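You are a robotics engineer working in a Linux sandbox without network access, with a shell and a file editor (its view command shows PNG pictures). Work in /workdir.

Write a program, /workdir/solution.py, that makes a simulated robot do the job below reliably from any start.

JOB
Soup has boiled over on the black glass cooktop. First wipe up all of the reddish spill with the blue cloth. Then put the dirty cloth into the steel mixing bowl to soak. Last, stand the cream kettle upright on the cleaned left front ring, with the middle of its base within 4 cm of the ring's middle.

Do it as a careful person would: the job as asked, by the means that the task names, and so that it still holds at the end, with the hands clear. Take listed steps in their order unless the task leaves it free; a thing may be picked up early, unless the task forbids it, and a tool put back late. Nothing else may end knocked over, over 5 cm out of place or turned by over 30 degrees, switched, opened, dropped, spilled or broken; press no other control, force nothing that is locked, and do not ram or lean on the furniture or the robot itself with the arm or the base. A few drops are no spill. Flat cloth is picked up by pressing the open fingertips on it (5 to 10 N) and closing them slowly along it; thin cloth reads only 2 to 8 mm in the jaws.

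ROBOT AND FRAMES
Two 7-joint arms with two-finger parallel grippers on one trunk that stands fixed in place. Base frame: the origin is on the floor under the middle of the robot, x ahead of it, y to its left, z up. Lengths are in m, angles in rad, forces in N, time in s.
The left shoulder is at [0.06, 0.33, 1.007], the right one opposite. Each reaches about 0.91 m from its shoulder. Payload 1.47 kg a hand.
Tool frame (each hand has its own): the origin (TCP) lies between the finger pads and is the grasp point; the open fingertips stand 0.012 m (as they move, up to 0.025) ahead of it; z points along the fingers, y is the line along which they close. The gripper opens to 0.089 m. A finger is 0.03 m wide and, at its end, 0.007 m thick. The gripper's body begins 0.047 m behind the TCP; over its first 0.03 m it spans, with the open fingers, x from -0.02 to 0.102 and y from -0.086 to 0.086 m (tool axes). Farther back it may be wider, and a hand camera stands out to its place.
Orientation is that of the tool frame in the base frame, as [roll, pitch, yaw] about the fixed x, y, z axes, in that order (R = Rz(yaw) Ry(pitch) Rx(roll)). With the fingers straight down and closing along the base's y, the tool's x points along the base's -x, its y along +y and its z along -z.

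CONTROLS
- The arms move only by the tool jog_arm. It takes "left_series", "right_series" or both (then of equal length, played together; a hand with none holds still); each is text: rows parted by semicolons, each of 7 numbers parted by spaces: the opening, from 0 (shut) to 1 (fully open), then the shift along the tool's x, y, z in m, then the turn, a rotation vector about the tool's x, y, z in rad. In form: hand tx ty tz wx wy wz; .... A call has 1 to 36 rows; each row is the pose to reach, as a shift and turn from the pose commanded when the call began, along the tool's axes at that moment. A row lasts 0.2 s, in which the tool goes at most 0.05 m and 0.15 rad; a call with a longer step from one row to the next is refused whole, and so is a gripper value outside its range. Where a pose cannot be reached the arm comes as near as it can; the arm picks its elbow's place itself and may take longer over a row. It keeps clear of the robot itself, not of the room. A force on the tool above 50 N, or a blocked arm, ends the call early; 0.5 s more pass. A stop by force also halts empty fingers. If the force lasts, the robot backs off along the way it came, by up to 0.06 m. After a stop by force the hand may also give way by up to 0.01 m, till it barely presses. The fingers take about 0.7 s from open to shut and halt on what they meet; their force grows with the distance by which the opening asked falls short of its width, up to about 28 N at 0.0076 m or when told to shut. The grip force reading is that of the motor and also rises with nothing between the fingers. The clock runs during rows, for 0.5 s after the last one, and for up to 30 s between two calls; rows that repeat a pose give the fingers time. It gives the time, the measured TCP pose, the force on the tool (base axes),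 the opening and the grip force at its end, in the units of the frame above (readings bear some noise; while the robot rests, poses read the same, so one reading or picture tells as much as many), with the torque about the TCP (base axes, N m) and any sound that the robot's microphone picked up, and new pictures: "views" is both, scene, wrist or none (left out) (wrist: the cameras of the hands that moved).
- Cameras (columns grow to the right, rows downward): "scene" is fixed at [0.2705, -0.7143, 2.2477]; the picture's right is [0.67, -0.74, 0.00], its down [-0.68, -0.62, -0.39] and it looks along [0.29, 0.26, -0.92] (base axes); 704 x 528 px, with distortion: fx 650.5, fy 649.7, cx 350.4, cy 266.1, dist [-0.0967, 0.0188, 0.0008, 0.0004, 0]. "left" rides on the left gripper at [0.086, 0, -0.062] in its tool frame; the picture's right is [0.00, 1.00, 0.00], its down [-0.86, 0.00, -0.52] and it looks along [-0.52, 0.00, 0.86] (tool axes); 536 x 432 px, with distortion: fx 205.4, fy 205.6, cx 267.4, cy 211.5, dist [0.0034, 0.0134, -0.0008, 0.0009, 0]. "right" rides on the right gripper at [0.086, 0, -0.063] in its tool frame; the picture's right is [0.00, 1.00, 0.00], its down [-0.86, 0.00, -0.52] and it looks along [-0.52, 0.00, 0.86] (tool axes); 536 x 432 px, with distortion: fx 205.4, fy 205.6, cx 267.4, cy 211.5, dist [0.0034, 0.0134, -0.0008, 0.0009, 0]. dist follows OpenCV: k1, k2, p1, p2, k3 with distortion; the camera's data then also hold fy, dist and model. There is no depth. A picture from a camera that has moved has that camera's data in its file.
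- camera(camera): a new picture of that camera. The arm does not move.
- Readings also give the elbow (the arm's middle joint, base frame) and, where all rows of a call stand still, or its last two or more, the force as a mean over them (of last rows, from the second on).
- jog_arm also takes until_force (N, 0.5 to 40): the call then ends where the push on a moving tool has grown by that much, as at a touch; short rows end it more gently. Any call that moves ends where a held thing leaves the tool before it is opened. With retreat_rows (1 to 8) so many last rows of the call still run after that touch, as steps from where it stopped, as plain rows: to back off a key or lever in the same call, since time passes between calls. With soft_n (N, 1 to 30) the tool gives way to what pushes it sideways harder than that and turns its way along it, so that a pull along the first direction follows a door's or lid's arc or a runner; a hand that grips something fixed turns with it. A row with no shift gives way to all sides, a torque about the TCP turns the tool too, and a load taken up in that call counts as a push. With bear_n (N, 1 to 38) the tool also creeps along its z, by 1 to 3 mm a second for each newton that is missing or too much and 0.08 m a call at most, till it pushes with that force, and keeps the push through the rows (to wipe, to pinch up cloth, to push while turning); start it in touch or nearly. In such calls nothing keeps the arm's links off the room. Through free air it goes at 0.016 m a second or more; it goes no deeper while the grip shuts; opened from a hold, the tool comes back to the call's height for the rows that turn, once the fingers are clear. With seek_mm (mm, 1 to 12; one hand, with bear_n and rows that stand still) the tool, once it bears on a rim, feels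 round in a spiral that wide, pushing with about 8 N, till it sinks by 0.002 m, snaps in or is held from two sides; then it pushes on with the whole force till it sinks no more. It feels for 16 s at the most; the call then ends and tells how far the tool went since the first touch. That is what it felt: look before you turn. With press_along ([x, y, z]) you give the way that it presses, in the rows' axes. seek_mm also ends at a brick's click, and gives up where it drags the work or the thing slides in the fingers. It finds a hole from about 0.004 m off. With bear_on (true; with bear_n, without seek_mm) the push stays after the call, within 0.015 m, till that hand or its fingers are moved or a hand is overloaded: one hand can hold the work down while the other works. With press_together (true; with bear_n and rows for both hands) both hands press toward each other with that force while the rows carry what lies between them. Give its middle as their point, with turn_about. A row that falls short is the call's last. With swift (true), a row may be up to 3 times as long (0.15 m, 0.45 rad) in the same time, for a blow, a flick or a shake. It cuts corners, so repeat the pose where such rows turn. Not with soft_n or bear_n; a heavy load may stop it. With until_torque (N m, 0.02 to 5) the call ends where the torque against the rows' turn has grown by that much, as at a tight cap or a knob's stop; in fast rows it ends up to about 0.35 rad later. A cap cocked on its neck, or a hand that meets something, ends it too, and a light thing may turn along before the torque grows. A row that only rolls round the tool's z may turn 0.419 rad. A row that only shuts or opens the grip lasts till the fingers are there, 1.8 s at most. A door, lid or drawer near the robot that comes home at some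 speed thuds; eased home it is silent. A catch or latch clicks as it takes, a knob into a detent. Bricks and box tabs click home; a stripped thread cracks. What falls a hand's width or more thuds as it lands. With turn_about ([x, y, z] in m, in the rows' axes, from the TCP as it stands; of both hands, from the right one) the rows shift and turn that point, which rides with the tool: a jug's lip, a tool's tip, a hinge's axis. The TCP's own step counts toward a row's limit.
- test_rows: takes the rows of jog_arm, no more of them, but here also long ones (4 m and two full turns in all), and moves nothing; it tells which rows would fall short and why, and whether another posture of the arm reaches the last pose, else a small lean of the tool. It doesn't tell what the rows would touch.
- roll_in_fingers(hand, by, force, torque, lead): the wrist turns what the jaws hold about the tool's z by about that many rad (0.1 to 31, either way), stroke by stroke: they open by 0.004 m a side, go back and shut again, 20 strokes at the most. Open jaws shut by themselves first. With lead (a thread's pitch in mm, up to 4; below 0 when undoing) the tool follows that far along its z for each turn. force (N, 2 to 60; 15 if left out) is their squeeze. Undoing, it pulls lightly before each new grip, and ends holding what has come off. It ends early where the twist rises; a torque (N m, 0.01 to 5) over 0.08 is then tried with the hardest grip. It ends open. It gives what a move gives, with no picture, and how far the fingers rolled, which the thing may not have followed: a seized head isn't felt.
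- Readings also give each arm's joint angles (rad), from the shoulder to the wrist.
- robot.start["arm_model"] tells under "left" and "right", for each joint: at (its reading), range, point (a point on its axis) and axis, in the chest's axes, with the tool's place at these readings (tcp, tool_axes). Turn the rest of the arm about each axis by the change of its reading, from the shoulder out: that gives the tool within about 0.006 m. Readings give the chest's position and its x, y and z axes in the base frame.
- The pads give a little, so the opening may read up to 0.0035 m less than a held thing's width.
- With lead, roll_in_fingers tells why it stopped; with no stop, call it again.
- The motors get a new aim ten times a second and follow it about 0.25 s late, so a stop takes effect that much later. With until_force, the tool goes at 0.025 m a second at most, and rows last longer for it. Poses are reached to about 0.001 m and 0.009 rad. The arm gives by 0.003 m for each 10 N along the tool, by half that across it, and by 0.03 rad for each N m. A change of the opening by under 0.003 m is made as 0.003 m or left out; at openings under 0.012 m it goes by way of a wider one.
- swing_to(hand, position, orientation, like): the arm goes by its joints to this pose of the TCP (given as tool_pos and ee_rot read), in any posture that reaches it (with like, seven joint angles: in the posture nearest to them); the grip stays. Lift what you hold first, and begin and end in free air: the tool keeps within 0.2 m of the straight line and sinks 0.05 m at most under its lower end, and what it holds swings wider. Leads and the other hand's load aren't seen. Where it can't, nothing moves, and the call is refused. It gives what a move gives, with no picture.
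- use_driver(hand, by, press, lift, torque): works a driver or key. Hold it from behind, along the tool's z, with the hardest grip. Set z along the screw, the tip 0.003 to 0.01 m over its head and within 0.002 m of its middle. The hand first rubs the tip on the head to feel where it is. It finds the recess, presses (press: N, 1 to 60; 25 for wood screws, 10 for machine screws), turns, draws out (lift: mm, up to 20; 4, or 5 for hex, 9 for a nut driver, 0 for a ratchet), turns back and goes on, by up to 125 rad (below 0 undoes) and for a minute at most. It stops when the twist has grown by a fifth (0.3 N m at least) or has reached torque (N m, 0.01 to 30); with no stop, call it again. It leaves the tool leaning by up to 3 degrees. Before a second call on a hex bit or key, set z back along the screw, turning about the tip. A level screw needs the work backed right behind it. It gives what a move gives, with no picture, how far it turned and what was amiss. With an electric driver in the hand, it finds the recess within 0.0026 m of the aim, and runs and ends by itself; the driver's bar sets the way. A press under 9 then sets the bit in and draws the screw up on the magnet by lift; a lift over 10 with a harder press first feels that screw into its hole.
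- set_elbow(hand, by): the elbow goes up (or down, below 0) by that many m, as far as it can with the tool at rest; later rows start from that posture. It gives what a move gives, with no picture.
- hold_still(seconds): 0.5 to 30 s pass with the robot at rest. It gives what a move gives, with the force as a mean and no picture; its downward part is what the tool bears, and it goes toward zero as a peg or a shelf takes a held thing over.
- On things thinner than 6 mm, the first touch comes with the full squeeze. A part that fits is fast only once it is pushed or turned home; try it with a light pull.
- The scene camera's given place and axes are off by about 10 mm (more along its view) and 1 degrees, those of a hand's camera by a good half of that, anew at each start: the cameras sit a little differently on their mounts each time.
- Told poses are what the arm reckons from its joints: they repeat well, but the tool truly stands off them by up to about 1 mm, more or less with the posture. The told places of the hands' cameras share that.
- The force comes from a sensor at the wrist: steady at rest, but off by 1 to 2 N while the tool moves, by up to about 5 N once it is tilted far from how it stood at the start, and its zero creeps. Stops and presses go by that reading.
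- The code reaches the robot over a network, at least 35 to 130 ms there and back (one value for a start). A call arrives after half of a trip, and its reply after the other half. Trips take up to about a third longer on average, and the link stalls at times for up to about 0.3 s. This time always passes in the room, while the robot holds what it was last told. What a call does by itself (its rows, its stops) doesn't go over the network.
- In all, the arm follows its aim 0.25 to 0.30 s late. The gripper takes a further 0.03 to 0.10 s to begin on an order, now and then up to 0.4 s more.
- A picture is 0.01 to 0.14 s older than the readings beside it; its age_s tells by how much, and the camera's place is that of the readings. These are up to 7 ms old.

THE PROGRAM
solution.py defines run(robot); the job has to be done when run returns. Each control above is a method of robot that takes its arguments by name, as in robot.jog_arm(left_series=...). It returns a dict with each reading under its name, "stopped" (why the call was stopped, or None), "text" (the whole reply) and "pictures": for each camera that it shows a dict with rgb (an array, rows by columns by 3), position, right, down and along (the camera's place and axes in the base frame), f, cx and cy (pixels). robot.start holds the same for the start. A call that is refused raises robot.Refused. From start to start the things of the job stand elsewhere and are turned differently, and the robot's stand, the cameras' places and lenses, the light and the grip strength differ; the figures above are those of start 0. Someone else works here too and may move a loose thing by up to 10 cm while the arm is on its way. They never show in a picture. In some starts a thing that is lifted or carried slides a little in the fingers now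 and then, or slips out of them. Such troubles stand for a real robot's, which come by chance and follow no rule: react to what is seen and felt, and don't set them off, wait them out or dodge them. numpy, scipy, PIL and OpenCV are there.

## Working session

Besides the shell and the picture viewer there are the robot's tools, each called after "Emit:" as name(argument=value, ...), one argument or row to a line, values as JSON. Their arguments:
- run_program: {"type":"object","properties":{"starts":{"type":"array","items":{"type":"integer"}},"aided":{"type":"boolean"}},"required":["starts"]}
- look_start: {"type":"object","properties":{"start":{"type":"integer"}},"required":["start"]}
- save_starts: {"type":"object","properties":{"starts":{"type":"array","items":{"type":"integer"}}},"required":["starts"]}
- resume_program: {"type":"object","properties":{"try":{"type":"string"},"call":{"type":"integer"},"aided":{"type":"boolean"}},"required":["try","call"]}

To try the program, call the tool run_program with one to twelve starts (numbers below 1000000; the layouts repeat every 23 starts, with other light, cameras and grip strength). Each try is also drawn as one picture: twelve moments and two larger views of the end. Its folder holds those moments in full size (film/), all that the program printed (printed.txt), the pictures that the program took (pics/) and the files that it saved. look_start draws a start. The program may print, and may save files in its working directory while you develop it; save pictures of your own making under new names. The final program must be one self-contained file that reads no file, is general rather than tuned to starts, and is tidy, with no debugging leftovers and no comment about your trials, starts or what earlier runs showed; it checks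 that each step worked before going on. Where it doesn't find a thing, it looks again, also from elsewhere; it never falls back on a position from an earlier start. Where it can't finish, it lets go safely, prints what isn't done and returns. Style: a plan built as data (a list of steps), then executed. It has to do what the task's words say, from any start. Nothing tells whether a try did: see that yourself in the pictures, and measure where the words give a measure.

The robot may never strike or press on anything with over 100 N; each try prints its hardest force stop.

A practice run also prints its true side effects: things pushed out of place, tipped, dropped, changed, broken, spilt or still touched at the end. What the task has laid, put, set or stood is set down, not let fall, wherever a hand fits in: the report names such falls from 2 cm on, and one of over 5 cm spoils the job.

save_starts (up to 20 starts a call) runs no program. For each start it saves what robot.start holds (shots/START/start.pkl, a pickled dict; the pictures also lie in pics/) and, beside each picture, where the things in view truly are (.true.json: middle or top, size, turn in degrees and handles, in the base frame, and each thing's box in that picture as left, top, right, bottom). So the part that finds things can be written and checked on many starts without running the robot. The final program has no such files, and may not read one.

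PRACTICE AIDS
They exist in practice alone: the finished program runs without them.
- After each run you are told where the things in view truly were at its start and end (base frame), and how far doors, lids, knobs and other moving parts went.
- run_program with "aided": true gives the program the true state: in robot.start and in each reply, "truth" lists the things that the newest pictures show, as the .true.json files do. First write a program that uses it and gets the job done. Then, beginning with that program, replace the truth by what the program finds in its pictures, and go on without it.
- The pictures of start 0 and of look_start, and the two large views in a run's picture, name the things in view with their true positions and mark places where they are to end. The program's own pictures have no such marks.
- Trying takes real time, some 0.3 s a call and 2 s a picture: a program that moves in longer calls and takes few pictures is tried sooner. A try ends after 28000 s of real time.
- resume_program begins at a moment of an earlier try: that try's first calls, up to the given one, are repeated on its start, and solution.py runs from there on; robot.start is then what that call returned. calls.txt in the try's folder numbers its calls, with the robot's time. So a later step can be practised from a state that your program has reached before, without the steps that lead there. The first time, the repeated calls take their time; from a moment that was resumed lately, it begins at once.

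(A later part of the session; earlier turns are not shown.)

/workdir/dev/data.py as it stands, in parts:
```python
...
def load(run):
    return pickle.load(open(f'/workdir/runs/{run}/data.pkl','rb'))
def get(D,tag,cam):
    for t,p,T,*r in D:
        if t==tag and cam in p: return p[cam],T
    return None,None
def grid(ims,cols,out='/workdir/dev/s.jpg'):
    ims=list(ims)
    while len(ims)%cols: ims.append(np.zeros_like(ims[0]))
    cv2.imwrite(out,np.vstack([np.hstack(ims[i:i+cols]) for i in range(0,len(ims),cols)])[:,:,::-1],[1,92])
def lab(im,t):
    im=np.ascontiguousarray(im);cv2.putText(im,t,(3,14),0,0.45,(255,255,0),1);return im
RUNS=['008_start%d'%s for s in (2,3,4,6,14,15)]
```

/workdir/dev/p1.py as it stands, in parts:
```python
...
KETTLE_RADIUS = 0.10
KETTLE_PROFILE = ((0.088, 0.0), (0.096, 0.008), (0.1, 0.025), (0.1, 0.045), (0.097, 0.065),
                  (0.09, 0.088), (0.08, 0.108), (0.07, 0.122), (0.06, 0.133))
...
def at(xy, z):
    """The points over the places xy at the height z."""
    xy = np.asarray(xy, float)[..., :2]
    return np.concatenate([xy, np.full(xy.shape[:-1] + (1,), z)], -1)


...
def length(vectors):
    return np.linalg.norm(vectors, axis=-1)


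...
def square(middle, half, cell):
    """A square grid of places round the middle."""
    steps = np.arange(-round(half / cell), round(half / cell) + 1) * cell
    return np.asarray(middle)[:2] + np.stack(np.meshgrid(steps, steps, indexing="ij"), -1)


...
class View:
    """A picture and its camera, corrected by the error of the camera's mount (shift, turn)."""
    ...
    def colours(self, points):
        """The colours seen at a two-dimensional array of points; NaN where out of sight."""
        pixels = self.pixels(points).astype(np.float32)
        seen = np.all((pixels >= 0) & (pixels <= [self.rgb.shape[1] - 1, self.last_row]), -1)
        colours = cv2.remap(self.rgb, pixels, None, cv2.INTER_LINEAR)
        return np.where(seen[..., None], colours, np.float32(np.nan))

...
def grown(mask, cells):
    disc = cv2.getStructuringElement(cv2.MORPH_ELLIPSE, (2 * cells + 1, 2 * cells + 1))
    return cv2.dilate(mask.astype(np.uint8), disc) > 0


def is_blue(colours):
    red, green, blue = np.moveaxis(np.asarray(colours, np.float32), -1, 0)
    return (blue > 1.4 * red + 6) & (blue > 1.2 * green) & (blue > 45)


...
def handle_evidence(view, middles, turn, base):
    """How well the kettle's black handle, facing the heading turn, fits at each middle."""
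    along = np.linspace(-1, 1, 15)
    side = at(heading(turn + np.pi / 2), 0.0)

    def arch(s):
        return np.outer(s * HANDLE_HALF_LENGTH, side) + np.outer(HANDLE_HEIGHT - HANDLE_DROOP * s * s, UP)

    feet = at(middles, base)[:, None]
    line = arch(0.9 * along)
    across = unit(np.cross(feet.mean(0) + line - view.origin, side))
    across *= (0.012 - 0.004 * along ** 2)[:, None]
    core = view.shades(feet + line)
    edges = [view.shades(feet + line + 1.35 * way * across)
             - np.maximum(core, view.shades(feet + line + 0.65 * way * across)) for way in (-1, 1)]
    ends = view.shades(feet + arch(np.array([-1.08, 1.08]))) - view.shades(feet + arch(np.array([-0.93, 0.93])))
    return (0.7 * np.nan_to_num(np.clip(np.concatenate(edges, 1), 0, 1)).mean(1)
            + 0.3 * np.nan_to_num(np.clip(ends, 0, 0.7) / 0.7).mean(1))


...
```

```bash
cd /workdir; cat dev/lib.py; cat dev/e5.py; cat dev/data.py; ls dev runs
```

```text
import numpy as np, cv2, pickle, json
from scipy.spatial.transform import Rotation as Rot, Slerp
np.set_printoptions(precision=4,suppress=True,linewidth=160)
def frame(az,tilt,spin=0.0):
    return (Rot.from_euler('z',az)*Rot.from_euler('y',-tilt)*Rot.from_euler('x',np.pi)*Rot.from_euler('z',spin)).as_matrix()
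rad=np.radians
class Arm:
    def __init__(s,robot,side):
        s.robot=robot;s.side=side;s.grip=1.0;s.take(robot.start)
    def take(s,r):
        s.r=r;s.p=np.array(r[s.side+'_tool_pos']);s.R=Rot.from_euler('xyz',r[s.side+'_ee_rot']).as_matrix()
        s.f=np.array(r[s.side+'_contact_force']);s.w=r[s.side+'_gripper_width'];s.q=np.array(r[s.side+'_joint angles']);s.tq=np.array(r[s.side+'_wrist_torque'])
        return r
    def log(s,tag):
        print(tag,'t',s.r['time_s'],'p',s.p,'z',s.R[:,2],'f',s.f,'tq',s.tq,'w',s.w,s.r[s.side+'_grip_force'],'q',s.q,'stop',s.r['stopped'])
    def rows(s,poses,**kw):
        txt=[]
        for g,p,R in poses:
            t=s.R.T@(p-s.p);w=Rot.from_matrix(s.R.T@R).as_rotvec()
            txt.append(' '.join('%.5f'%v for v in (g,*t,*w)))
        s.grip=poses[-1][0]
        return s.take(s.robot.jog_arm(**{s.side+'_series':';'.join(txt)},**kw))
    def move(s,p=None,R=None,step=0.035,turn=0.12,**kw):
        p=s.p if p is None else np.array(p,float);R=s.R if R is None else R
        w=Rot.from_matrix(s.R.T@R).as_rotvec()
        n=int(max(1,np.ceil(np.linalg.norm(p-s.p)/step),np.ceil(np.linalg.norm(w)/turn)))
        n=min(n,35)
        return s.rows([(s.grip,s.p+(p-s.p)*k/n,s.R@Rot.from_rotvec(w*k/n).as_matrix()) for k in list(range(1,n+1))+[n]],**kw)
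    def jaws(s,g,n=4,**kw):
        g0=s.grip
        return s.rows([(g0+(g-g0)*k/n,s.p,s.R) for k in range(1,n+1)],**kw)
    def swing(s,p,R,like=None):
        kw={} if like is None else {'like':list(like)}
        return s.take(s.robot.swing_to(hand=s.side,position=[float(v) for v in p],orientation=[float(v) for v in Rot.from_matrix(R).as_euler('xyz')],**kw))
def truth(r):
    t=r.get('truth');return {x['name']:x for x in (t['things'] if isinstance(t,dict) else t)}
def project(pic,P):
    d=np.asarray(P,float)-np.asarray(pic['position']);z=d@np.asarray(pic['along']);z=np.maximum(z,1e-3)
    x=d@np.asarray(pic['right'])/z;y=d@np.asarray(pic['down'])/z
    k1,k2,p1,p2,k3=pic['dist'];r2=np.minimum(x*x+y*y,9);s=1+r2*(k1+r2*(k2+r2*k3))
    return np.stack([pic['f']*(x*s+2*p1*x*y+p2*(r2+2*x*x))+pic['cx'],pic['fy']*(y*s+p1*(r2+2*y*y)+2*p2*x*y)+pic['cy']],-1)
def topview(pic,c,half=0.2,res=0.001,z=0.915):
    g=np.arange(half,-half,-res);X,Y=np.meshgrid(c[0]+g,c[1]+g,indexing='ij')
    uv=project(pic,np.stack([X,Y,np.full_like(X,z)],-1)).astype(np.float32)
    return cv2.remap(pic['rgb'],uv[...,0],uv[...,1],cv2.INTER_LINEAR)
def loadpic(f):
    p=json.load(open(f[:-4]+'.json'));p={k:(np.array(v) if isinstance(v,list) else v) for k,v in p.items()};p['rgb']=cv2.imread(f)[:,:,::-1].copy();return p
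def run(robot):
    T={};data=[]
    L=Arm(robot,'left');A=Arm(robot,'right')
    def note(r,tag):
        for n,t in truth(r).items():
            if n in T and n in('steel mixing bowl','stovetop kettle','blue microfiber cloth') and np.linalg.norm(np.subtract(t['centre'],T[n]['centre']))>0.008:
                if n!='blue microfiber cloth' or A.w>0.03: print('  MOVED',tag,n,T[n]['centre'],t['centre'],t.get('yaw'),t.get('tilt'))
            T[n]=t
        data.append((tag,{c:{k:v for k,v in p.items()} for c,p in r['pictures'].items()},dict(T),A.p,A.R))
    def look(tag,*cams):
        for c in cams: note(robot.camera(camera=c),tag)
    def log(tag): print(tag,A.r['time_s'],A.p,'f',A.f,'w',A.w,'el',A.r['right_elbow'],(A.r['stopped'] or '')[:110])
    note(robot.start,'start')
    ring=np.array(T['left front ring']['top'])
    C=lambda:np.array(T['blue microfiber cloth']['centre']);B=lambda:np.array(T['steel mixing bowl']['centre']);H=lambda:np.array(T['stovetop kettle']['handles'][0])
    L.swing(ring+[0,0.23,0.23],frame(rad(-90),rad(5),np.pi))
    A.swing(ring+[0.0,-0.13,0.30],frame(0,rad(35)),like=[0.2,-0.3,0,1.8,0,1.0,0.2]);log('survey')
    look('survey','right','left')
    c=C();R=frame(rad(6),rad(22))
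    A.move([c[0]-0.06,c[1],1.08],frame(rad(6),rad(35)));look('cloth1','right')
    c=C();A.move([c[0]-0.01,c[1],0.98],R);look('cloth2','right','left')
    c=C();A.move([c[0]-0.01,c[1],0.96],R);log('above')
    A.move([c[0]-0.01,c[1],0.92],R,step=0.004,until_force=4);log('touch')
    d=R.T@np.array([0,0,-1.])
    A.jaws(1,n=4,bear_n=8,press_along=list(d));A.jaws(0,n=14,bear_n=8,press_along=list(d));log('pinch')
    A.move(A.p+[-0.02,0,0.05],step=0.015);log('lift')
    R=frame(0,0)
    A.move(ring+[0.09,0,0.2],frame(0,rad(15)),step=0.025);log('lift');look('held','right','left')
    for k,(ys,hx) in enumerate([((0,0.025,-0.025,0),0.05),((0.05,0.025,0,-0.025,-0.05),0.07),((0.06,0.02,-0.02,-0.06),0.075)]):
        if A.w<0.002: print('LOST');look('lost','right','left','scene');break
        A.move(ring+[hx-0.02,ys[0],0.19],frame(0,rad(5)))
        A.move(ring+[hx-0.02,ys[0],0.07],R,step=0.02)
        A.move(ring+[hx-0.02,ys[0],0.005],R,step=0.004,until_force=5);log('touch')
        z=A.p[2];pts=[]
        for j,y in enumerate(ys):
            xs=np.linspace(hx,-hx,7);pts+=[(x,y) for x in (xs if j%2==0 else xs[::-1])]
        A.rows([(0,np.array([ring[0]+x,ring[1]+y,z]),R) for x,y in pts],bear_n=10);log('wipe')
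        A.move([A.p[0],A.p[1],1.13],frame(0,rad(10)),step=0.025)
        A.move(ring+[0.0,-0.16,0.28],frame(0,rad(15)),step=0.025);log('insp');look('insp%d'%k,'right','left','scene')
    if A.w>0.002:
        b=B();A.move([b[0],b[1],1.20],R,step=0.025);log('over');look('bowl1','right')
        b=B();A.move([b[0],b[1],1.20],R);A.move([b[0],b[1],1.10],R,step=0.015);look('bowl2','right')
        A.move([b[0],b[1],1.02],R,step=0.015)
        A.move([b[0],b[1],0.97],R,step=0.005,until_force=3);log('in')
        A.jaws(0.7,n=6);A.move([b[0],b[1],1.10],R,step=0.015)
    A.jaws(1);b=B()
    A.move([b[0]-0.01,b[1],1.21],frame(0,rad(35)));look('soak','right','scene');print(T['blue microfiber cloth']['centre'],T['blue microfiber cloth']['top_z'],b)
    h=H();K=frame(0,rad(88),np.pi/2)
    A.swing(h+[-0.22,0,0.02],K,like=[0,-0.3,0,2.2,0,-0.6,1.57]);log('pre');look('k1','right')
    h=H();A.grip=0.8;A.move(h+[-0.13,0,0],K,step=0.02);look('k2','right')
    h=H();A.move(h+[-0.06,0,0],K,step=0.02);look('k3','right')
    h=H();A.move(h+[-0.05,0,0],K,step=0.02);A.move(h+[0.008,0,0],K,step=0.005,until_force=5);log('at');look('k4','right')
    A.jaws(0,n=8);log('shut')
    A.move(A.p+[0,0,0.025],K,step=0.005);log('lift');look('k5','right','left')
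    z=A.p[2]
    A.move([h[0]-0.02,ring[1]-0.08,z],K,step=0.02);log('c1')
    A.move([ring[0]+0.005,ring[1],z],K,step=0.02);log('c2');look('k6','right','left')
    A.move(A.p+[0,0,-0.05],K,step=0.003,until_force=8);log('down')
    A.jaws(0.7,n=8)
    A.move(A.p+[-0.13,0,0],K,step=0.02);look('k7','right','left','scene');print(T['stovetop kettle'])
    pickle.dump(data,open('data.pkl','wb'))
import sys,glob;sys.path.insert(0,'/workdir/dev')
from lib import *
def load(run):
    return pickle.load(open(f'/workdir/runs/{run}/data.pkl','rb'))
def get(D,tag,cam):
    for t,p,T,*r in D:
        if t==tag and cam in p: return p[cam],T
    return None,None
def grid(ims,cols,out='/workdir/dev/s.jpg'):
    ims=list(ims)
    while len(ims)%cols: ims.append(np.zeros_like(ims[0]))
    cv2.imwrite(out,np.vstack([np.hstack(ims[i:i+cols]) for i in range(0,len(ims),cols)])[:,:,::-1],[1,92])
def lab(im,t):
    im=np.ascontiguousarray(im);cv2.putText(im,t,(3,14),0,0.45,(255,255,0),1);return im
RUNS=['008_start%d'%s for s in (2,3,4,6,14,15)]
dev:
data.py
e1.py
e2.py
e3.py
e4.py
e5.py
e6.py
hood.py
kin.py
lib.py
m0.jpg
m1.jpg
m2.jpg
m3.jpg
mont.py
p1.py
s.jpg
sheet.py
t1.py
t2.py
t3.py
t4.py
t5.py
t6.py
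top.py

runs:
003_start0
004_start0
005_start0
006_start0
007_start0
008_start14
008_start15
008_start2
008_start3
008_start4
008_start6
009_start14
009_start15
009_start2
009_start3
```

View /workdir/start0/pics/000_scene.png

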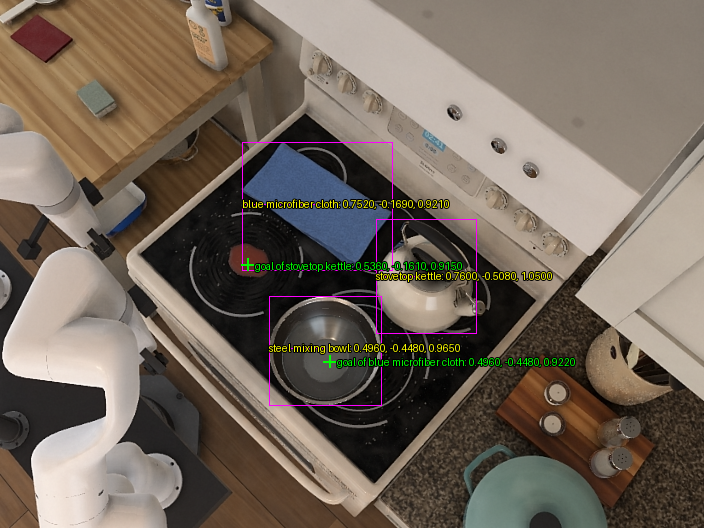

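```bash
cd /workdir; cat dev/t1.py; cat dev/kin.py; cat dev/e6.py; cat runs/008_start2/printed.txt | head -70; cat shots/0/pics/000_scene.true.json | head -c 3000
```

```text
import sys,time;sys.path.insert(0,'dev')
from data import *
exec(open('dev/p1.py').read())
np.set_printoptions(precision=0)
top=.915
for s in range(40):
    d=pickle.load(open(f'shots/{s}/start.pkl','rb'));T={x['name']:x for x in json.load(open(f'shots/{s}/pics/000_scene.true.json'))['things']}
    v=View(d['pictures']['scene']);t=time.time()
    sp=find_spill(v,(0.6,-0.1),0.7,top);c=sp.mean(0);r=find_ring(v,c,0.06,top)[0];e=r-T['left front ring']['top'][:2]
    cl=find_cloth(v,r+[0.1,-0.18],0.45,top+.005);b,sb=find_bowl(v,r+[0.1,-0.18],0.45,top);k,sk=spot_kettle(v,r+[0.1,-0.18],0.45,top)
    print(s,'ring',e*1e3,'sp',(c-r)*1e3,len(sp)*9//100,'cl',(cl.mean(0)-T['blue microfiber cloth']['centre'][:2]-e)*1e3,len(cl)*9//100,'b',(b-T['steel mixing bowl']['centre'][:2]-e)*1e3,round(sb,2),'k',(k-T['stovetop kettle']['handles'][0][:2]-e)*1e3,round(sk,2),round(time.time()-t,1))
import numpy as np, pickle
from scipy.spatial.transform import Rotation as Rot
from scipy.optimize import least_squares
S0=pickle.load(open('/workdir/shots/0/start.pkl','rb'))
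def fk(q,side='right',model=None):
    m=(model or S0['arm_model'])[side]
    R=np.eye(3);t=np.zeros(3);pts=[]
    for qi,a0,p,ax in zip(q,m['at'],m['point'],m['axis']):
        p=np.array(p);ax=np.array(ax)/np.linalg.norm(ax)
        pts.append(R@p+t)
        Ri=Rot.from_rotvec(ax*(qi-a0)).as_matrix()
        t=R@(p-Ri@p)+t;R=R@Ri
    c=np.array([0,0,1.007])
    return R@np.array(m['tcp'])+t+c,R@np.array(m['tool_axes']).T,np.array(pts)+c
def ik(p,R,q0=None,side='right'):
    m=S0['arm_model'][side];q0=np.array(m['at'] if q0 is None else q0);rg=np.array(m['range'])
    def f(q):
        a,b,_=fk(q,side)
        return np.r_[a-p,0.3*Rot.from_matrix(b@R.T).as_rotvec(),0.002*(q-q0)]
    r=least_squares(f,np.clip(q0,rg[:,0]+.06,rg[:,1]-.06),bounds=(rg[:,0]+.05,rg[:,1]-.05))
    return r.x,np.linalg.norm(r.fun[:6])
def frame(az,tilt,spin):
    # fingers lean 'tilt' from straight down toward heading az; spin 0: camera on far/upper side
    return (Rot.from_euler('z',az)*Rot.from_euler('y',-tilt)*Rot.from_euler('x',np.pi)*Rot.from_euler('z',spin)).as_matrix()
if __name__=='__main__':
    np.set_printoptions(precision=3,suppress=True,linewidth=150)
    print(frame(0,.5,0))
    q0=[0.3,0.2,0,1.5,0,1.2,0.3]
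    for nm,p in [('cloth',(0.802,-0.119,0.93)),('cloth',(0.752,-0.169,0.93)),('clothup',(0.802,-0.119,1.15))]:
        for t in (0,10,15,20,25,30,40):
            az=np.arctan2(p[1]+.33,p[0]-.06)
            q,e=ik(np.array(p),frame(az,np.radians(t),0),q0);print(nm,p,t,round(e,4),q)
    for p in [(0.81,-0.44,1.19),(0.86,-0.5,1.19),(0.536,-0.161,1.17),(0.536,-0.061,1.17)]:
        for t in (30,40,45,60,75,90):
            q,e=ik(np.array(p),frame(0,np.radians(t),np.pi/2),[0.3,0.2,0,1.5,0,1.2,-1.3]);print('k',p,t,round(e,4),q,fk(q)[2][[3,4]].ravel())
def run(robot):
    T=truth(robot.start);data=[]
    L=Arm(robot,'left');A=Arm(robot,'right')
    def look(tag,*cams):
        for c in cams:
            r=robot.camera(camera=c);T.update(truth(r));data.append((tag,dict(r['pictures']),dict(T),A.p,A.R))
    ring=np.array(T['left front ring']['top']);h=np.array(T['stovetop kettle']['handles'][0])
    L.swing(ring+[0,0.25,0.25],frame(rad(-90),rad(12),np.pi))
    A.swing(ring+[-0.06,-0.08,0.30],frame(0,rad(35)),like=[0.2,-0.3,0,1.8,0,1.0,0.2]);look('survey','right','left')
    A.move(ring+[0,0,0.17],frame(0,0,np.pi/2));look('c1','right')
    A.move(ring+[0,0,0.17],frame(0,0,0));look('c0','right')
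    A.move(ring+[0,0,0.17],frame(0,0,-np.pi/2));look('c2','right')
    A.move(ring+[-0.04,0,0.14],frame(0,rad(45)));look('c3','right')
    A.move(h+[-0.24,0,0.03],frame(0,rad(45)));A.move(h+[-0.21,0,0.0],frame(0,rad(80)));look('v1','right')
    K=frame(0,rad(88),np.pi/2);A.grip=0.8
    A.move(h+[-0.13,0,0],K);look('k2','right')
    A.move(h+[-0.06,0,0],K);look('k3','right')
    A.move(h+[0.008,0,0],K,step=0.01);look('k4','right')
    A.move(h+[-0.1,0,0],K,step=0.02)
    pickle.dump(data,open('data.pkl','wb'))
survey 8.8 [ 0.5361 -0.2406  1.2149] f [ 0.  -0.1  0.2] w 0.0888 el [0.0011, -0.3361, 1.299] 
above 14.6 [ 0.7418 -0.1184  0.9598] f [-0.3  0.1 -0.2] w 0.0888 el [0.261, -0.28, 1.221] 
touch 17.0 [ 0.743  -0.1189  0.9378] f [-0.5  0.3  2.3] w 0.0888 el [0.265, -0.2789, 1.2169] stopped in row 9 (right hand): the force on the tool changed by as much as was asked; the commanded pose now l
pinch 24.3 [ 0.7423 -0.1191  0.9485] f [0.8 0.  7.4] w 0.0103 el [0.2621, -0.279, 1.2187] 
lift 26.0 [ 0.7221 -0.1185  0.9917] f [ 0.1 -0.1  0.1] w 0.0103 el [0.2408, -0.2829, 1.239] 
lift 28.2 [ 0.6263 -0.1112  1.1156] f [-0.3  0.1 -0.1] w 0.0103 el [0.1801, -0.288, 1.2759] 
touch 34.0 [ 0.5677 -0.1101  0.9738] f [-0.5 -0.5  4.1] w 0.0103 el [0.1839, -0.2891, 1.2751] stopped in row 6 (right hand): the force on the tool changed by as much as was asked; the commanded pose now l
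wipe 40.3 [ 0.5842 -0.1094  0.9677] f [-3.4  0.1  9.8] w 0.0103 el [0.2, -0.287, 1.2662] 
insp 45.0 [ 0.5362 -0.2711  1.1956] f [-0.1  0.4 -0.2] w 0.0103 el [0.0702, -0.327, 1.3041] 
touch 51.8 [ 0.5871 -0.0609  0.9747] f [-0.1 -0.6  3.9] w 0.0103 el [0.2139, -0.2708, 1.2551] stopped in row 6 (right hand): the force on the tool changed by as much as was asked; the commanded pose now l
wipe 59.5 [ 0.4679 -0.1608  0.9691] f [2.7 0.2 9. ] w 0.0103 el [0.0809, -0.3162, 1.3041] 
insp 63.8 [ 0.5357 -0.2714  1.1944] f [-0.5  0.3 -0.3] w 0.0103 el [0.0689, -0.327, 1.3051] 
touch 71.0 [ 0.592  -0.0508  0.9746] f [ 0.1 -0.1  4.3] w 0.0103 el [0.2221, -0.2651, 1.248] stopped in row 7 (right hand): the force on the tool changed by as much as was asked; the commanded pose now l
wipe 77.2 [ 0.61   -0.1707  0.9678] f [-2.6  0.3 10. ] w 0.0103 el [0.2059, -0.2981, 1.2639] 
insp 81.6 [ 0.5361 -0.2706  1.1951] f [-0.1  0.4  0.1] w 0.0103 el [0.0691, -0.327, 1.3039] 
over 85.3 [ 0.4581 -0.5367  1.2004] f [-0.3 -0.3 -0.4] w 0.0103 el [0.108, -0.3539, 1.3] 
in 93.6 [ 0.459  -0.5366  0.9819] f [ 0.6 -0.6  2.7] w 0.0103 el [0.085, -0.35, 1.3031] stopped in row 10 (right hand): the force on the tool changed by as much as was asked; the commanded pose now 
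  MOVED soak blue microfiber cloth [0.447, -0.537, 1.028] [0.449, -0.531, 0.955] None None
[0.449, -0.531, 0.955] 1.016 [ 0.458 -0.536  0.965]
pre 106.2 [ 0.5399 -0.4399  1.1904] f [-0.5  0.2  0.6] w 0.0888 el [-0.0319, -0.2561, 1.2799] 
at 114.4 [ 0.7678 -0.4399  1.1694] f [-0.6 -0.1  0.4] w 0.0708 el [0.1759, -0.375, 1.2771] 
shut 118.2 [ 0.7681 -0.4399  1.169 ] f [-1.   0.2  0.8] w 0.0259 el [0.1759, -0.3761, 1.2769] 
lift 120.9 [ 0.7682 -0.4395  1.1947] f [ -0.2   0.6 -10.7] w 0.0259 el [0.1751, -0.3739, 1.278] 
  MOVED k5 stovetop kettle [0.76, -0.458, 1.05] [0.759, -0.46, 1.076] -90.0 1
c1 125.5 [ 0.7393 -0.1921  1.1937] f [ -0.6   0.1 -10.3] w 0.0259 el [0.144, -0.1669, 1.2409] 
c2 128.7 [ 0.5413 -0.1106  1.195 ] f [ -0.4   0.3 -11.2] w 0.0259 el [-0.0468, -0.109, 1.1748] 
  MOVED k6 stovetop kettle [0.759, -0.46, 1.076] [0.532, -0.131, 1.076] -90.0 1
down 132.0 [ 0.5409 -0.1109  1.1695] f [-0.2  0.2 -8.3] w 0.0259 el [-0.051, -0.0961, 1.1529] stopped in row 12 (right hand): the force on the tool changed by as much as was asked; the commanded pose now 
  MOVED k7 stovetop kettle [0.532, -0.131, 1.076] [0.532, -0.13, 1.05] -90.0 0
{'name': 'stovetop kettle', 'centre': [0.532, -0.13, 1.05], 'size': [0.242, 0.201, 0.269], 'yaw': -90.0, 'tilt': 0, 'foot_top_z': [0.915, 1.184], 'handles': [[0.532, -0.112, 1.17]]}
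{"time_s": 0.0, "things": [{"name": "blue microfiber cloth", "centre": [0.752, -0.169, 0.921], "corners": [[0.849, -0.315, 0.927], [0.813, 0.003, 0.918], [0.654, -0.022, 0.918], [0.687, -0.343, 0.918]], "top_z": 0.929, "own_corners": [[0.687, -0.343, 0.918], [0.7, -0.342, 0.925], [0.656, -0.023, 0.924], [0.654, -0.022, 0.918]], "lies_open": 0.52, "box": [242, 142, 392, 270]}, {"name": "steel mixing bowl", "centre": [0.496, -0.448, 0.965], "size": [0.22, 0.217, 0.1], "yaw": 22.0, "tilt": 0, "foot_top_z": [0.915, 1.015], "box": [269, 296, 381, 405]}, {"name": "stovetop kettle", "centre": [0.76, -0.508, 1.05], "size": [0.242, 0.201, 0.269], "yaw": -90.0, "tilt": 0, "foot_top_z": [0.915, 1.184], "handles": [[0.76, -0.49, 1.17]], "box": [376, 219, 476, 333]}, {"name": "left front ring", "top": [0.536, -0.161, 0.915], "size": [0.25, 0.25], "yaw": -90.0}]}
```

```bash
cd /workdir; python - <<'E'
import re
s=open('dev/p1.py').read()
a=s.index('KETTLE_PROFILE = ');b=s.index('UP = np')
s=s[:a]+'''KETTLE_PROFILE = ((0.101, 0.002), (0.102, 0.012), (0.1025, 0.03), (0.102, 0.05), (0.0975, 0.07),
                  (0.092, 0.09), (0.078, 0.11), (0.067, 0.125), (0.052, 0.135))
HANDLE_HEIGHT, HANDLE_HALF_LENGTH, HANDLE_DROOP = 0.254, 0.069, 0.0194

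'''+s[b:]
s=s.replace("(0.012 - 0.004 * along ** 2)","(0.0126 - 0.0022 * along ** 2)")
open('dev/p1.py','w').write(s)
E
cat > dev/t7.py <<'E'
import sys;sys.path.insert(0,'dev')
from data import *
exec(open('dev/p1.py').read())
ims=[]
for tag in ('insp0','insp1','insp2'):
  for run in RUNS:
    D=load(run);p,T=get(D,tag,'right');ring=np.array(T['left front ring']['top'])
    v=View(p,True);g=square(ring,0.15,0.001)[::-1,::-1]
    c=np.nan_to_num(v.colours(at(g,0.915)))
    ims.append(lab(np.clip(c*3,0,255).astype(np.uint8),run[4:]+tag))
grid(ims,6)
E
python dev/t7.py; python dev/t1.py
```

```text
0 ring [2. 5.] sp [8. 0.] 51 cl [-0. -4.] 530 b [-4. -1.] 0.92 k [-8. -7.] 0.68 0.3
1 ring [ 17. -14.] sp [8. 0.] 53 cl [2. 0.] 539 b [ 0. -1.] 0.75 k [-4.  1.] 0.61 0.3
2 ring [ 23. -23.] sp [8. 0.] 49 cl [-3.  4.] 509 b [ 4. 11.] 0.53 k [ 0. 13.] 0.66 0.3
3 ring [ -0. -27.] sp [8. 0.] 53 cl [ 0. -2.] 529 b [2. 2.] 0.74 k [-0.  1.] 0.63 0.3
4 ring [-19.  17.] sp [8. 0.] 53 cl [ 0. -2.] 522 b [ 2. -1.] 0.7 k [-8.  5.] 0.67 0.3
5 ring [-17.  -3.] sp [8. 0.] 49 cl [-6. -3.] 503 b [ 2. 10.] 0.79 k [-8.  9.] 0.65 0.3
6 ring [3. 3.] sp [ 8. -2.] 53 cl [ 5. -1.] 553 b [ 4. -6.] 0.72 k [-0. -7.] 0.59 0.3
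7 ring [-3.  8.] sp [8. 0.] 53 cl [2. 1.] 538 b [ 4. -2.] 0.74 k [-0.  5.] 0.61 0.3
8 ring [18. 22.] sp [8. 0.] 52 cl [-1. -3.] 518 b [-3.  4.] 0.74 k [-8.  9.] 0.68 0.3
9 ring [  2. -13.] sp [8. 0.] 53 cl [5. 0.] 546 b [ 7. -6.] 0.81 k [0. 5.] 0.62 0.3
10 ring [-3. -0.] sp [8. 0.] 54 cl [ 4. -4.] 543 b [-2. -3.] 0.62 k [-0. -7.] 0.68 0.3
11 ring [-13.  -5.] sp [8. 0.] 50 cl [-2. -0.] 514 b [4. 7.] 0.9 k [0. 9.] 0.65 0.3
12 ring [-13.   1.] sp [8. 0.] 50 cl [-3.  1.] 515 b [5. 6.] 0.75 k [0. 9.] 0.67 0.3
13 ring [-1. -3.] sp [8. 0.] 52 cl [ 0. -2.] 520 b [-1.  3.] 0.92 k [-4.  5.] 0.67 0.3
14 ring [-3.  1.] sp [8. 0.] 52 cl [ 1. -1.] 530 b [1. 1.] 0.75 k [-4.  5.] 0.62 0.3
15 ring [5. 7.] sp [8. 0.] 51 cl [-3. -3.] 510 b [1. 9.] 0.58 k [-8.  5.] 0.72 0.3
16 ring [ -0. -10.] sp [8. 0.] 53 cl [ 1. -0.] 529 b [4. 1.] 0.81 k [-0.  9.] 0.68 0.3
17 ring [15. -1.] sp [8. 0.] 52 cl [1. 4.] 530 b [ 6. -0.] 0.82 k [4. 5.] 0.65 0.3
18 ring [3. 7.] sp [8. 0.] 54 cl [ 7. -2.] 568 b [-3. -4.] 0.72 k [-8. -3.] 0.58 0.3
19 ring [ 5. -6.] sp [6. 0.] 47 cl [-2.  2.] 517 b [1. 3.] 0.75 k [0. 5.] 0.64 0.2
20 ring [-8. -5.] sp [8. 0.] 54 cl [ 3. -2.] 535 b [ 2. -4.] 0.79 k [-4.  1.] 0.64 0.3
21 ring [ 0. -4.] sp [8. 0.] 52 cl [3. 2.] 549 b [ 4. -2.] 0.86 k [4. 5.] 0.65 0.3
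22 ring [11. -9.] sp [8. 0.] 52 cl [-1.  2.] 522 b [6. 3.] 0.7 k [0. 9.] 0.7 0.3
23 ring [-7. 22.] sp [8. 0.] 53 cl [ 3. -1.] 547 b [ 0. -5.] 0.74 k [ 0. -7.] 0.59 0.3
24 ring [-26.   6.] sp [8. 0.] 52 cl [-0. -1.] 524 b [ 2. -1.] 0.83 k [0. 5.] 0.62 0.3
25 ring [  4. -20.] sp [8. 0.] 51 cl [-1. -1.] 520 b [2. 5.] 0.58 k [0. 5.] 0.62 0.3
26 ring [-22.   4.] sp [8. 0.] 54 cl [2. 1.] 537 b [10. -4.] 0.77 k [-0.  9.] 0.64 0.3
27 ring [ 3. 19.] sp [8. 0.] 54 cl [0. 2.] 526 b [ 8. -1.] 0.74 k [4. 9.] 0.68 0.3
28 ring [-13.   8.] sp [8. 0.] 52 cl [-1.  2.] 516 b [6. 2.] 0.79 k [ 0. 13.] 0.67 0.3
29 ring [13.  2.] sp [8. 0.] 50 cl [ 2. -1.] 533 b [-4.  2.] 0.79 k [-4.  1.] 0.64 0.3
30 ring [16. -1.] sp [8. 0.] 52 cl [ 3. -1.] 545 b [2. 0.] 0.77 k [-0.  1.] 0.65 0.3
31 ring [  1. -13.] sp [8. 0.] 56 cl [ 5. -2.] 557 b [  3. -10.] 0.75 k [4. 1.] 0.63 0.3
32 ring [1. 5.] sp [8. 0.] 53 cl [ 3. -4.] 537 b [-5. -4.] 0.73 k [-4. -7.] 0.64 0.3
33 ring [-10. -14.] sp [8. 0.] 50 cl [-2. -3.] 524 b [-2.  7.] 0.79 k [-12.   5.] 0.61 0.2
34 ring [-4. -1.] sp [8. 0.] 53 cl [ 1. -3.] 528 b [-2.  1.] 0.77 k [-4.  5.] 0.69 0.3
35 ring [ -9. -13.] sp [8. 0.] 54 cl [2. 0.] 538 b [ 9. -8.] 0.72 k [4. 9.] 0.66 0.3
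36 ring [13. 13.] sp [8. 0.] 54 cl [ 5. -0.] 550 b [-3. -7.] 0.85 k [ 0. -3.] 0.6 0.3
37 ring [ 8. -9.] sp [8. 0.] 53 cl [ 3. -4.] 537 b [-3. -1.] 0.77 k [-4. -3.] 0.64 0.3
38 ring [-20.   1.] sp [8. 0.] 49 cl [-4.  2.] 509 b [9. 9.] 0.65 k [-0.  9.] 0.69 0.3
39 ring [ 9. -7.] sp [8. 0.] 53 cl [2. 4.] 537 b [ 8. -1.] 0.84 k [8. 9.] 0.68 0.3
```

View /workdir/dev/s.jpg

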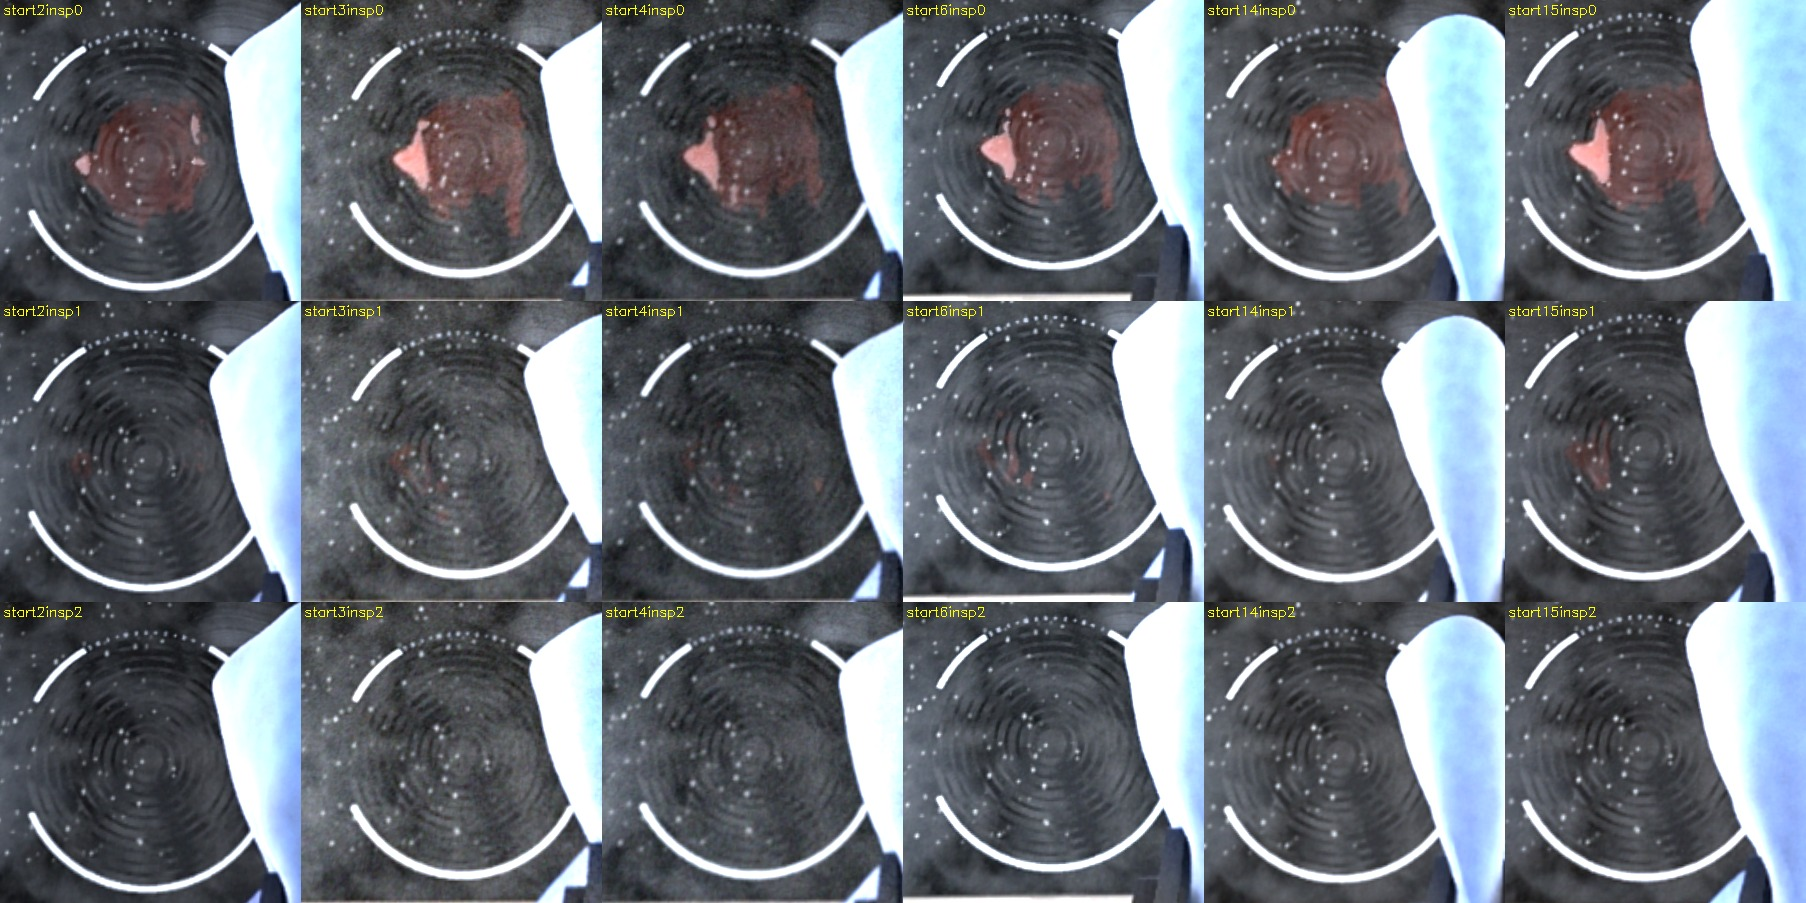

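```bash
cd /workdir; cat > dev/t7.py <<'E'
import sys;sys.path.insert(0,'dev')
from data import *
exec(open('dev/p1.py').read())
def redness(view,grid,top):
    colours = view.colours(at(grid, top))
    red, green, blue = np.moveaxis(colours, -1, 0)
    level=np.nanmedian(colours.mean(-1))
    hidden=grown(~(colours.mean(-1)<2.2*level+10)&~(red>1.3*green)|is_blue(colours),3)
    glass=~hidden
    tint=np.median(red[glass]/(green[glass]+1e-3))
    ex=np.where(glass,red-tint*green,0).astype(np.float32)
    ex=cv2.GaussianBlur(ex,(0,0),1.5)
    return ex,glass,level,tint
ims=[]
for tag in ('insp0','insp1','insp2'):
  for run in RUNS:
    D=load(run);p,T=get(D,tag,'right');ring=np.array(T['left front ring']['top'])
    v=View(p,True);g=square(ring,0.15,0.002)[::-1,::-1]
    ex,glass,level,tint=redness(v,g,0.915)
    m=glass&(length(g-ring[:2])<0.135)
    print(run,tag,'lvl %.1f tint %.2f max %.1f p99 %.1f mad %.2f'%(level,tint,ex[m].max(),np.percentile(ex[m],99),1.48*np.median(np.abs(ex[m]))))
    im=np.stack([np.clip(128+ex*30,0,255)*glass]*3,-1).astype(np.uint8)
    ims.append(lab(cv2.resize(im,None,fx=2,fy=2),run[4:]+tag))
grid(ims,6)
E
python dev/t7.py
```

```text
008_start2 insp0 lvl 24.8 tint 0.95 max 15.8 p99 11.2 mad 0.41
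008_start3 insp0 lvl 28.9 tint 0.98 max 29.9 p99 21.6 mad 0.96
008_start4 insp0 lvl 22.4 tint 0.96 max 24.7 p99 17.6 mad 0.87
008_start6 insp0 lvl 27.6 tint 0.94 max 27.4 p99 21.6 mad 0.55
008_start14 insp0 lvl 30.8 tint 0.98 max 16.0 p99 12.8 mad 0.58
008_start15 insp0 lvl 29.9 tint 0.98 max 30.1 p99 26.3 mad 0.78
008_start2 insp1 lvl 23.0 tint 0.94 max 5.8 p99 3.0 mad 0.28
008_start3 insp1 lvl 30.3 tint 0.97 max 7.3 p99 4.2 mad 0.52
008_start4 insp1 lvl 22.0 tint 0.94 max 5.6 p99 3.1 mad 0.43
008_start6 insp1 lvl 31.7 tint 0.94 max 8.2 p99 5.0 mad 0.35
008_start14 insp1 lvl 30.9 tint 0.97 max 3.6 p99 0.8 mad 0.29
008_start15 insp1 lvl 27.8 tint 0.97 max 8.6 p99 6.8 mad 0.27
008_start2 insp2 lvl 21.1 tint 0.94 max 1.0 p99 0.7 mad 0.26
008_start3 insp2 lvl 29.0 tint 0.97 max 1.4 p99 1.0 mad 0.46
008_start4 insp2 lvl 26.4 tint 0.94 max 1.6 p99 1.0 mad 0.39
008_start6 insp2 lvl 28.8 tint 0.93 max 1.2 p99 0.8 mad 0.29
008_start14 insp2 lvl 29.0 tint 0.97 max 0.9 p99 0.6 mad 0.29
008_start15 insp2 lvl 27.9 tint 0.97 max 0.8 p99 0.6 mad 0.26
```

View /workdir/dev/s.jpg

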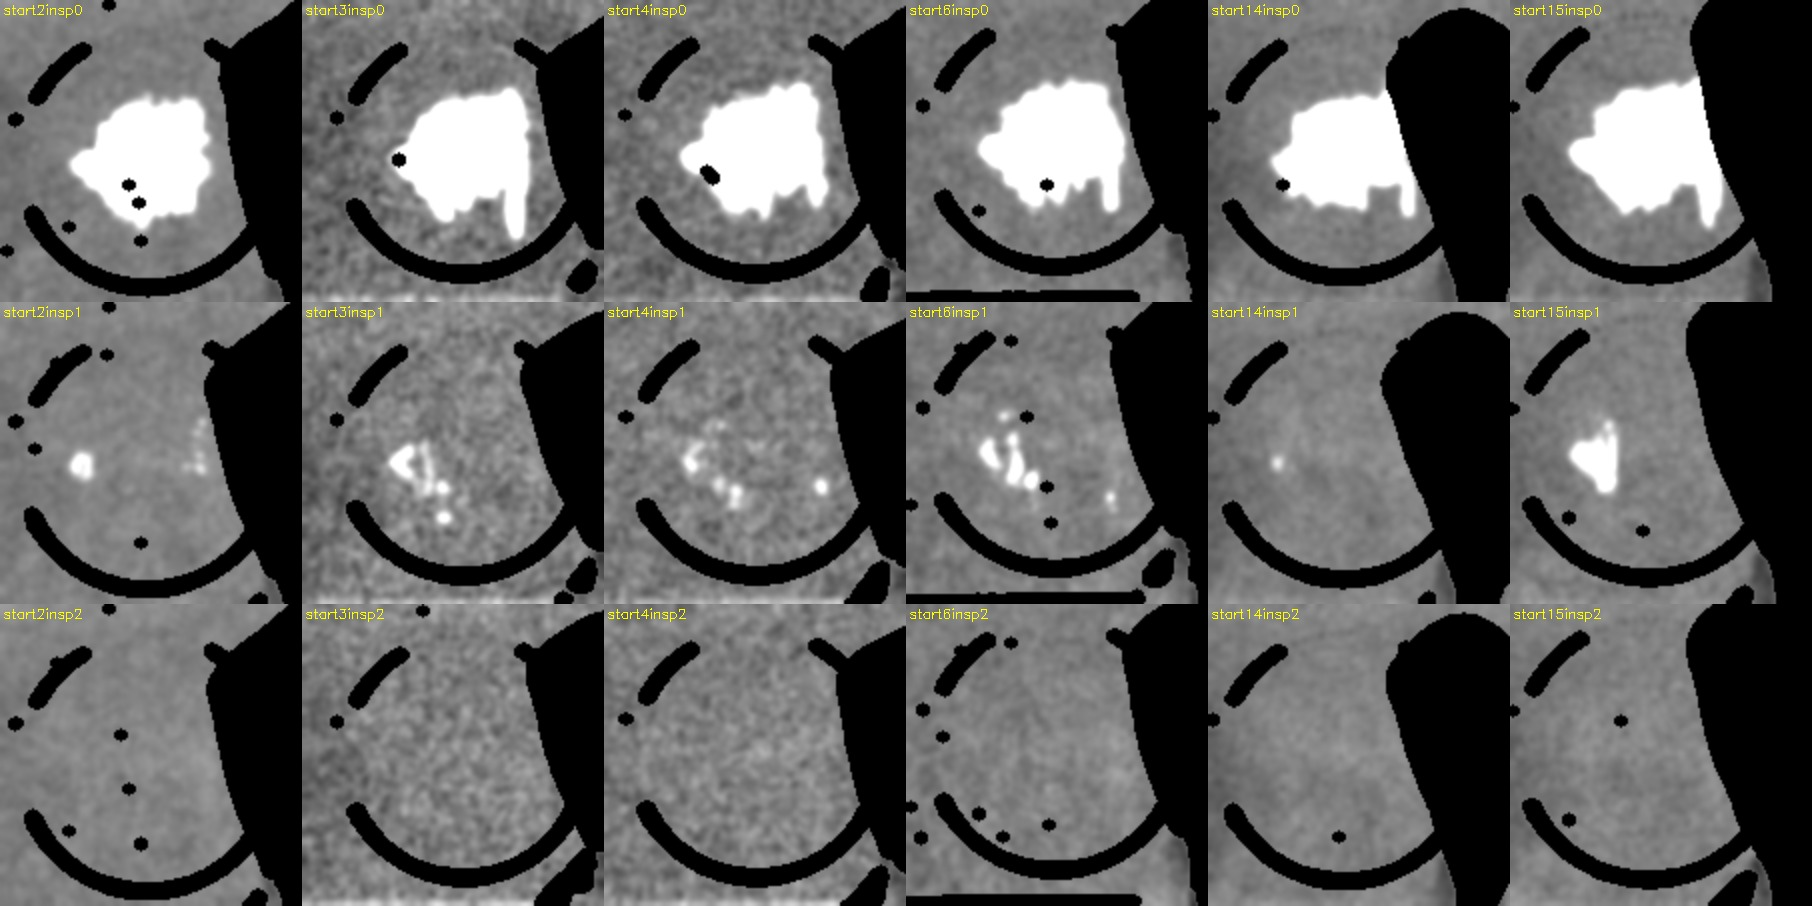

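```bash
cd /workdir; sed -e "s/get(D,tag,'right')/get(D,tag,'left')/" -e "s/('insp0','insp1','insp2')/('insp1','insp2')/" dev/t7.py > dev/t8.py; python dev/t8.py; cp dev/s.jpg dev/m0.jpg; python - <<'E'
import sys;sys.path.insert(0,'dev')
from data import *
ims=[]
for run in RUNS[:3]:
    D=load(run)
    ims+= [get(D,'insp1','left')[0]['rgb'],get(D,'insp1','right')[0]['rgb'],get(D,'held','left')[0]['rgb']]
grid(ims,3)
E
```

```text
008_start2 insp1 lvl 18.6 tint 0.99 max 4.4 p99 2.0 mad 0.70
008_start3 insp1 lvl 24.0 tint 1.00 max 5.6 p99 3.5 mad 0.64
008_start4 insp1 lvl 21.0 tint 0.96 max 5.2 p99 2.8 mad 0.58
008_start6 insp1 lvl 27.0 tint 0.96 max 8.6 p99 4.2 mad 0.87
008_start14 insp1 lvl 23.6 tint 0.97 max 3.9 p99 2.2 mad 0.90
008_start15 insp1 lvl 26.7 tint 0.99 max 9.6 p99 6.4 mad 0.76
008_start2 insp2 lvl 21.8 tint 0.98 max 2.5 p99 1.8 mad 0.79
008_start3 insp2 lvl 21.6 tint 1.01 max 2.3 p99 1.7 mad 0.66
008_start4 insp2 lvl 18.5 tint 0.95 max 2.0 p99 1.4 mad 0.58
008_start6 insp2 lvl 28.6 tint 0.96 max 2.7 p99 1.9 mad 0.98
008_start14 insp2 lvl 27.2 tint 0.96 max 4.1 p99 2.6 mad 0.93
008_start15 insp2 lvl 27.4 tint 0.99 max 2.9 p99 2.1 mad 0.78
```

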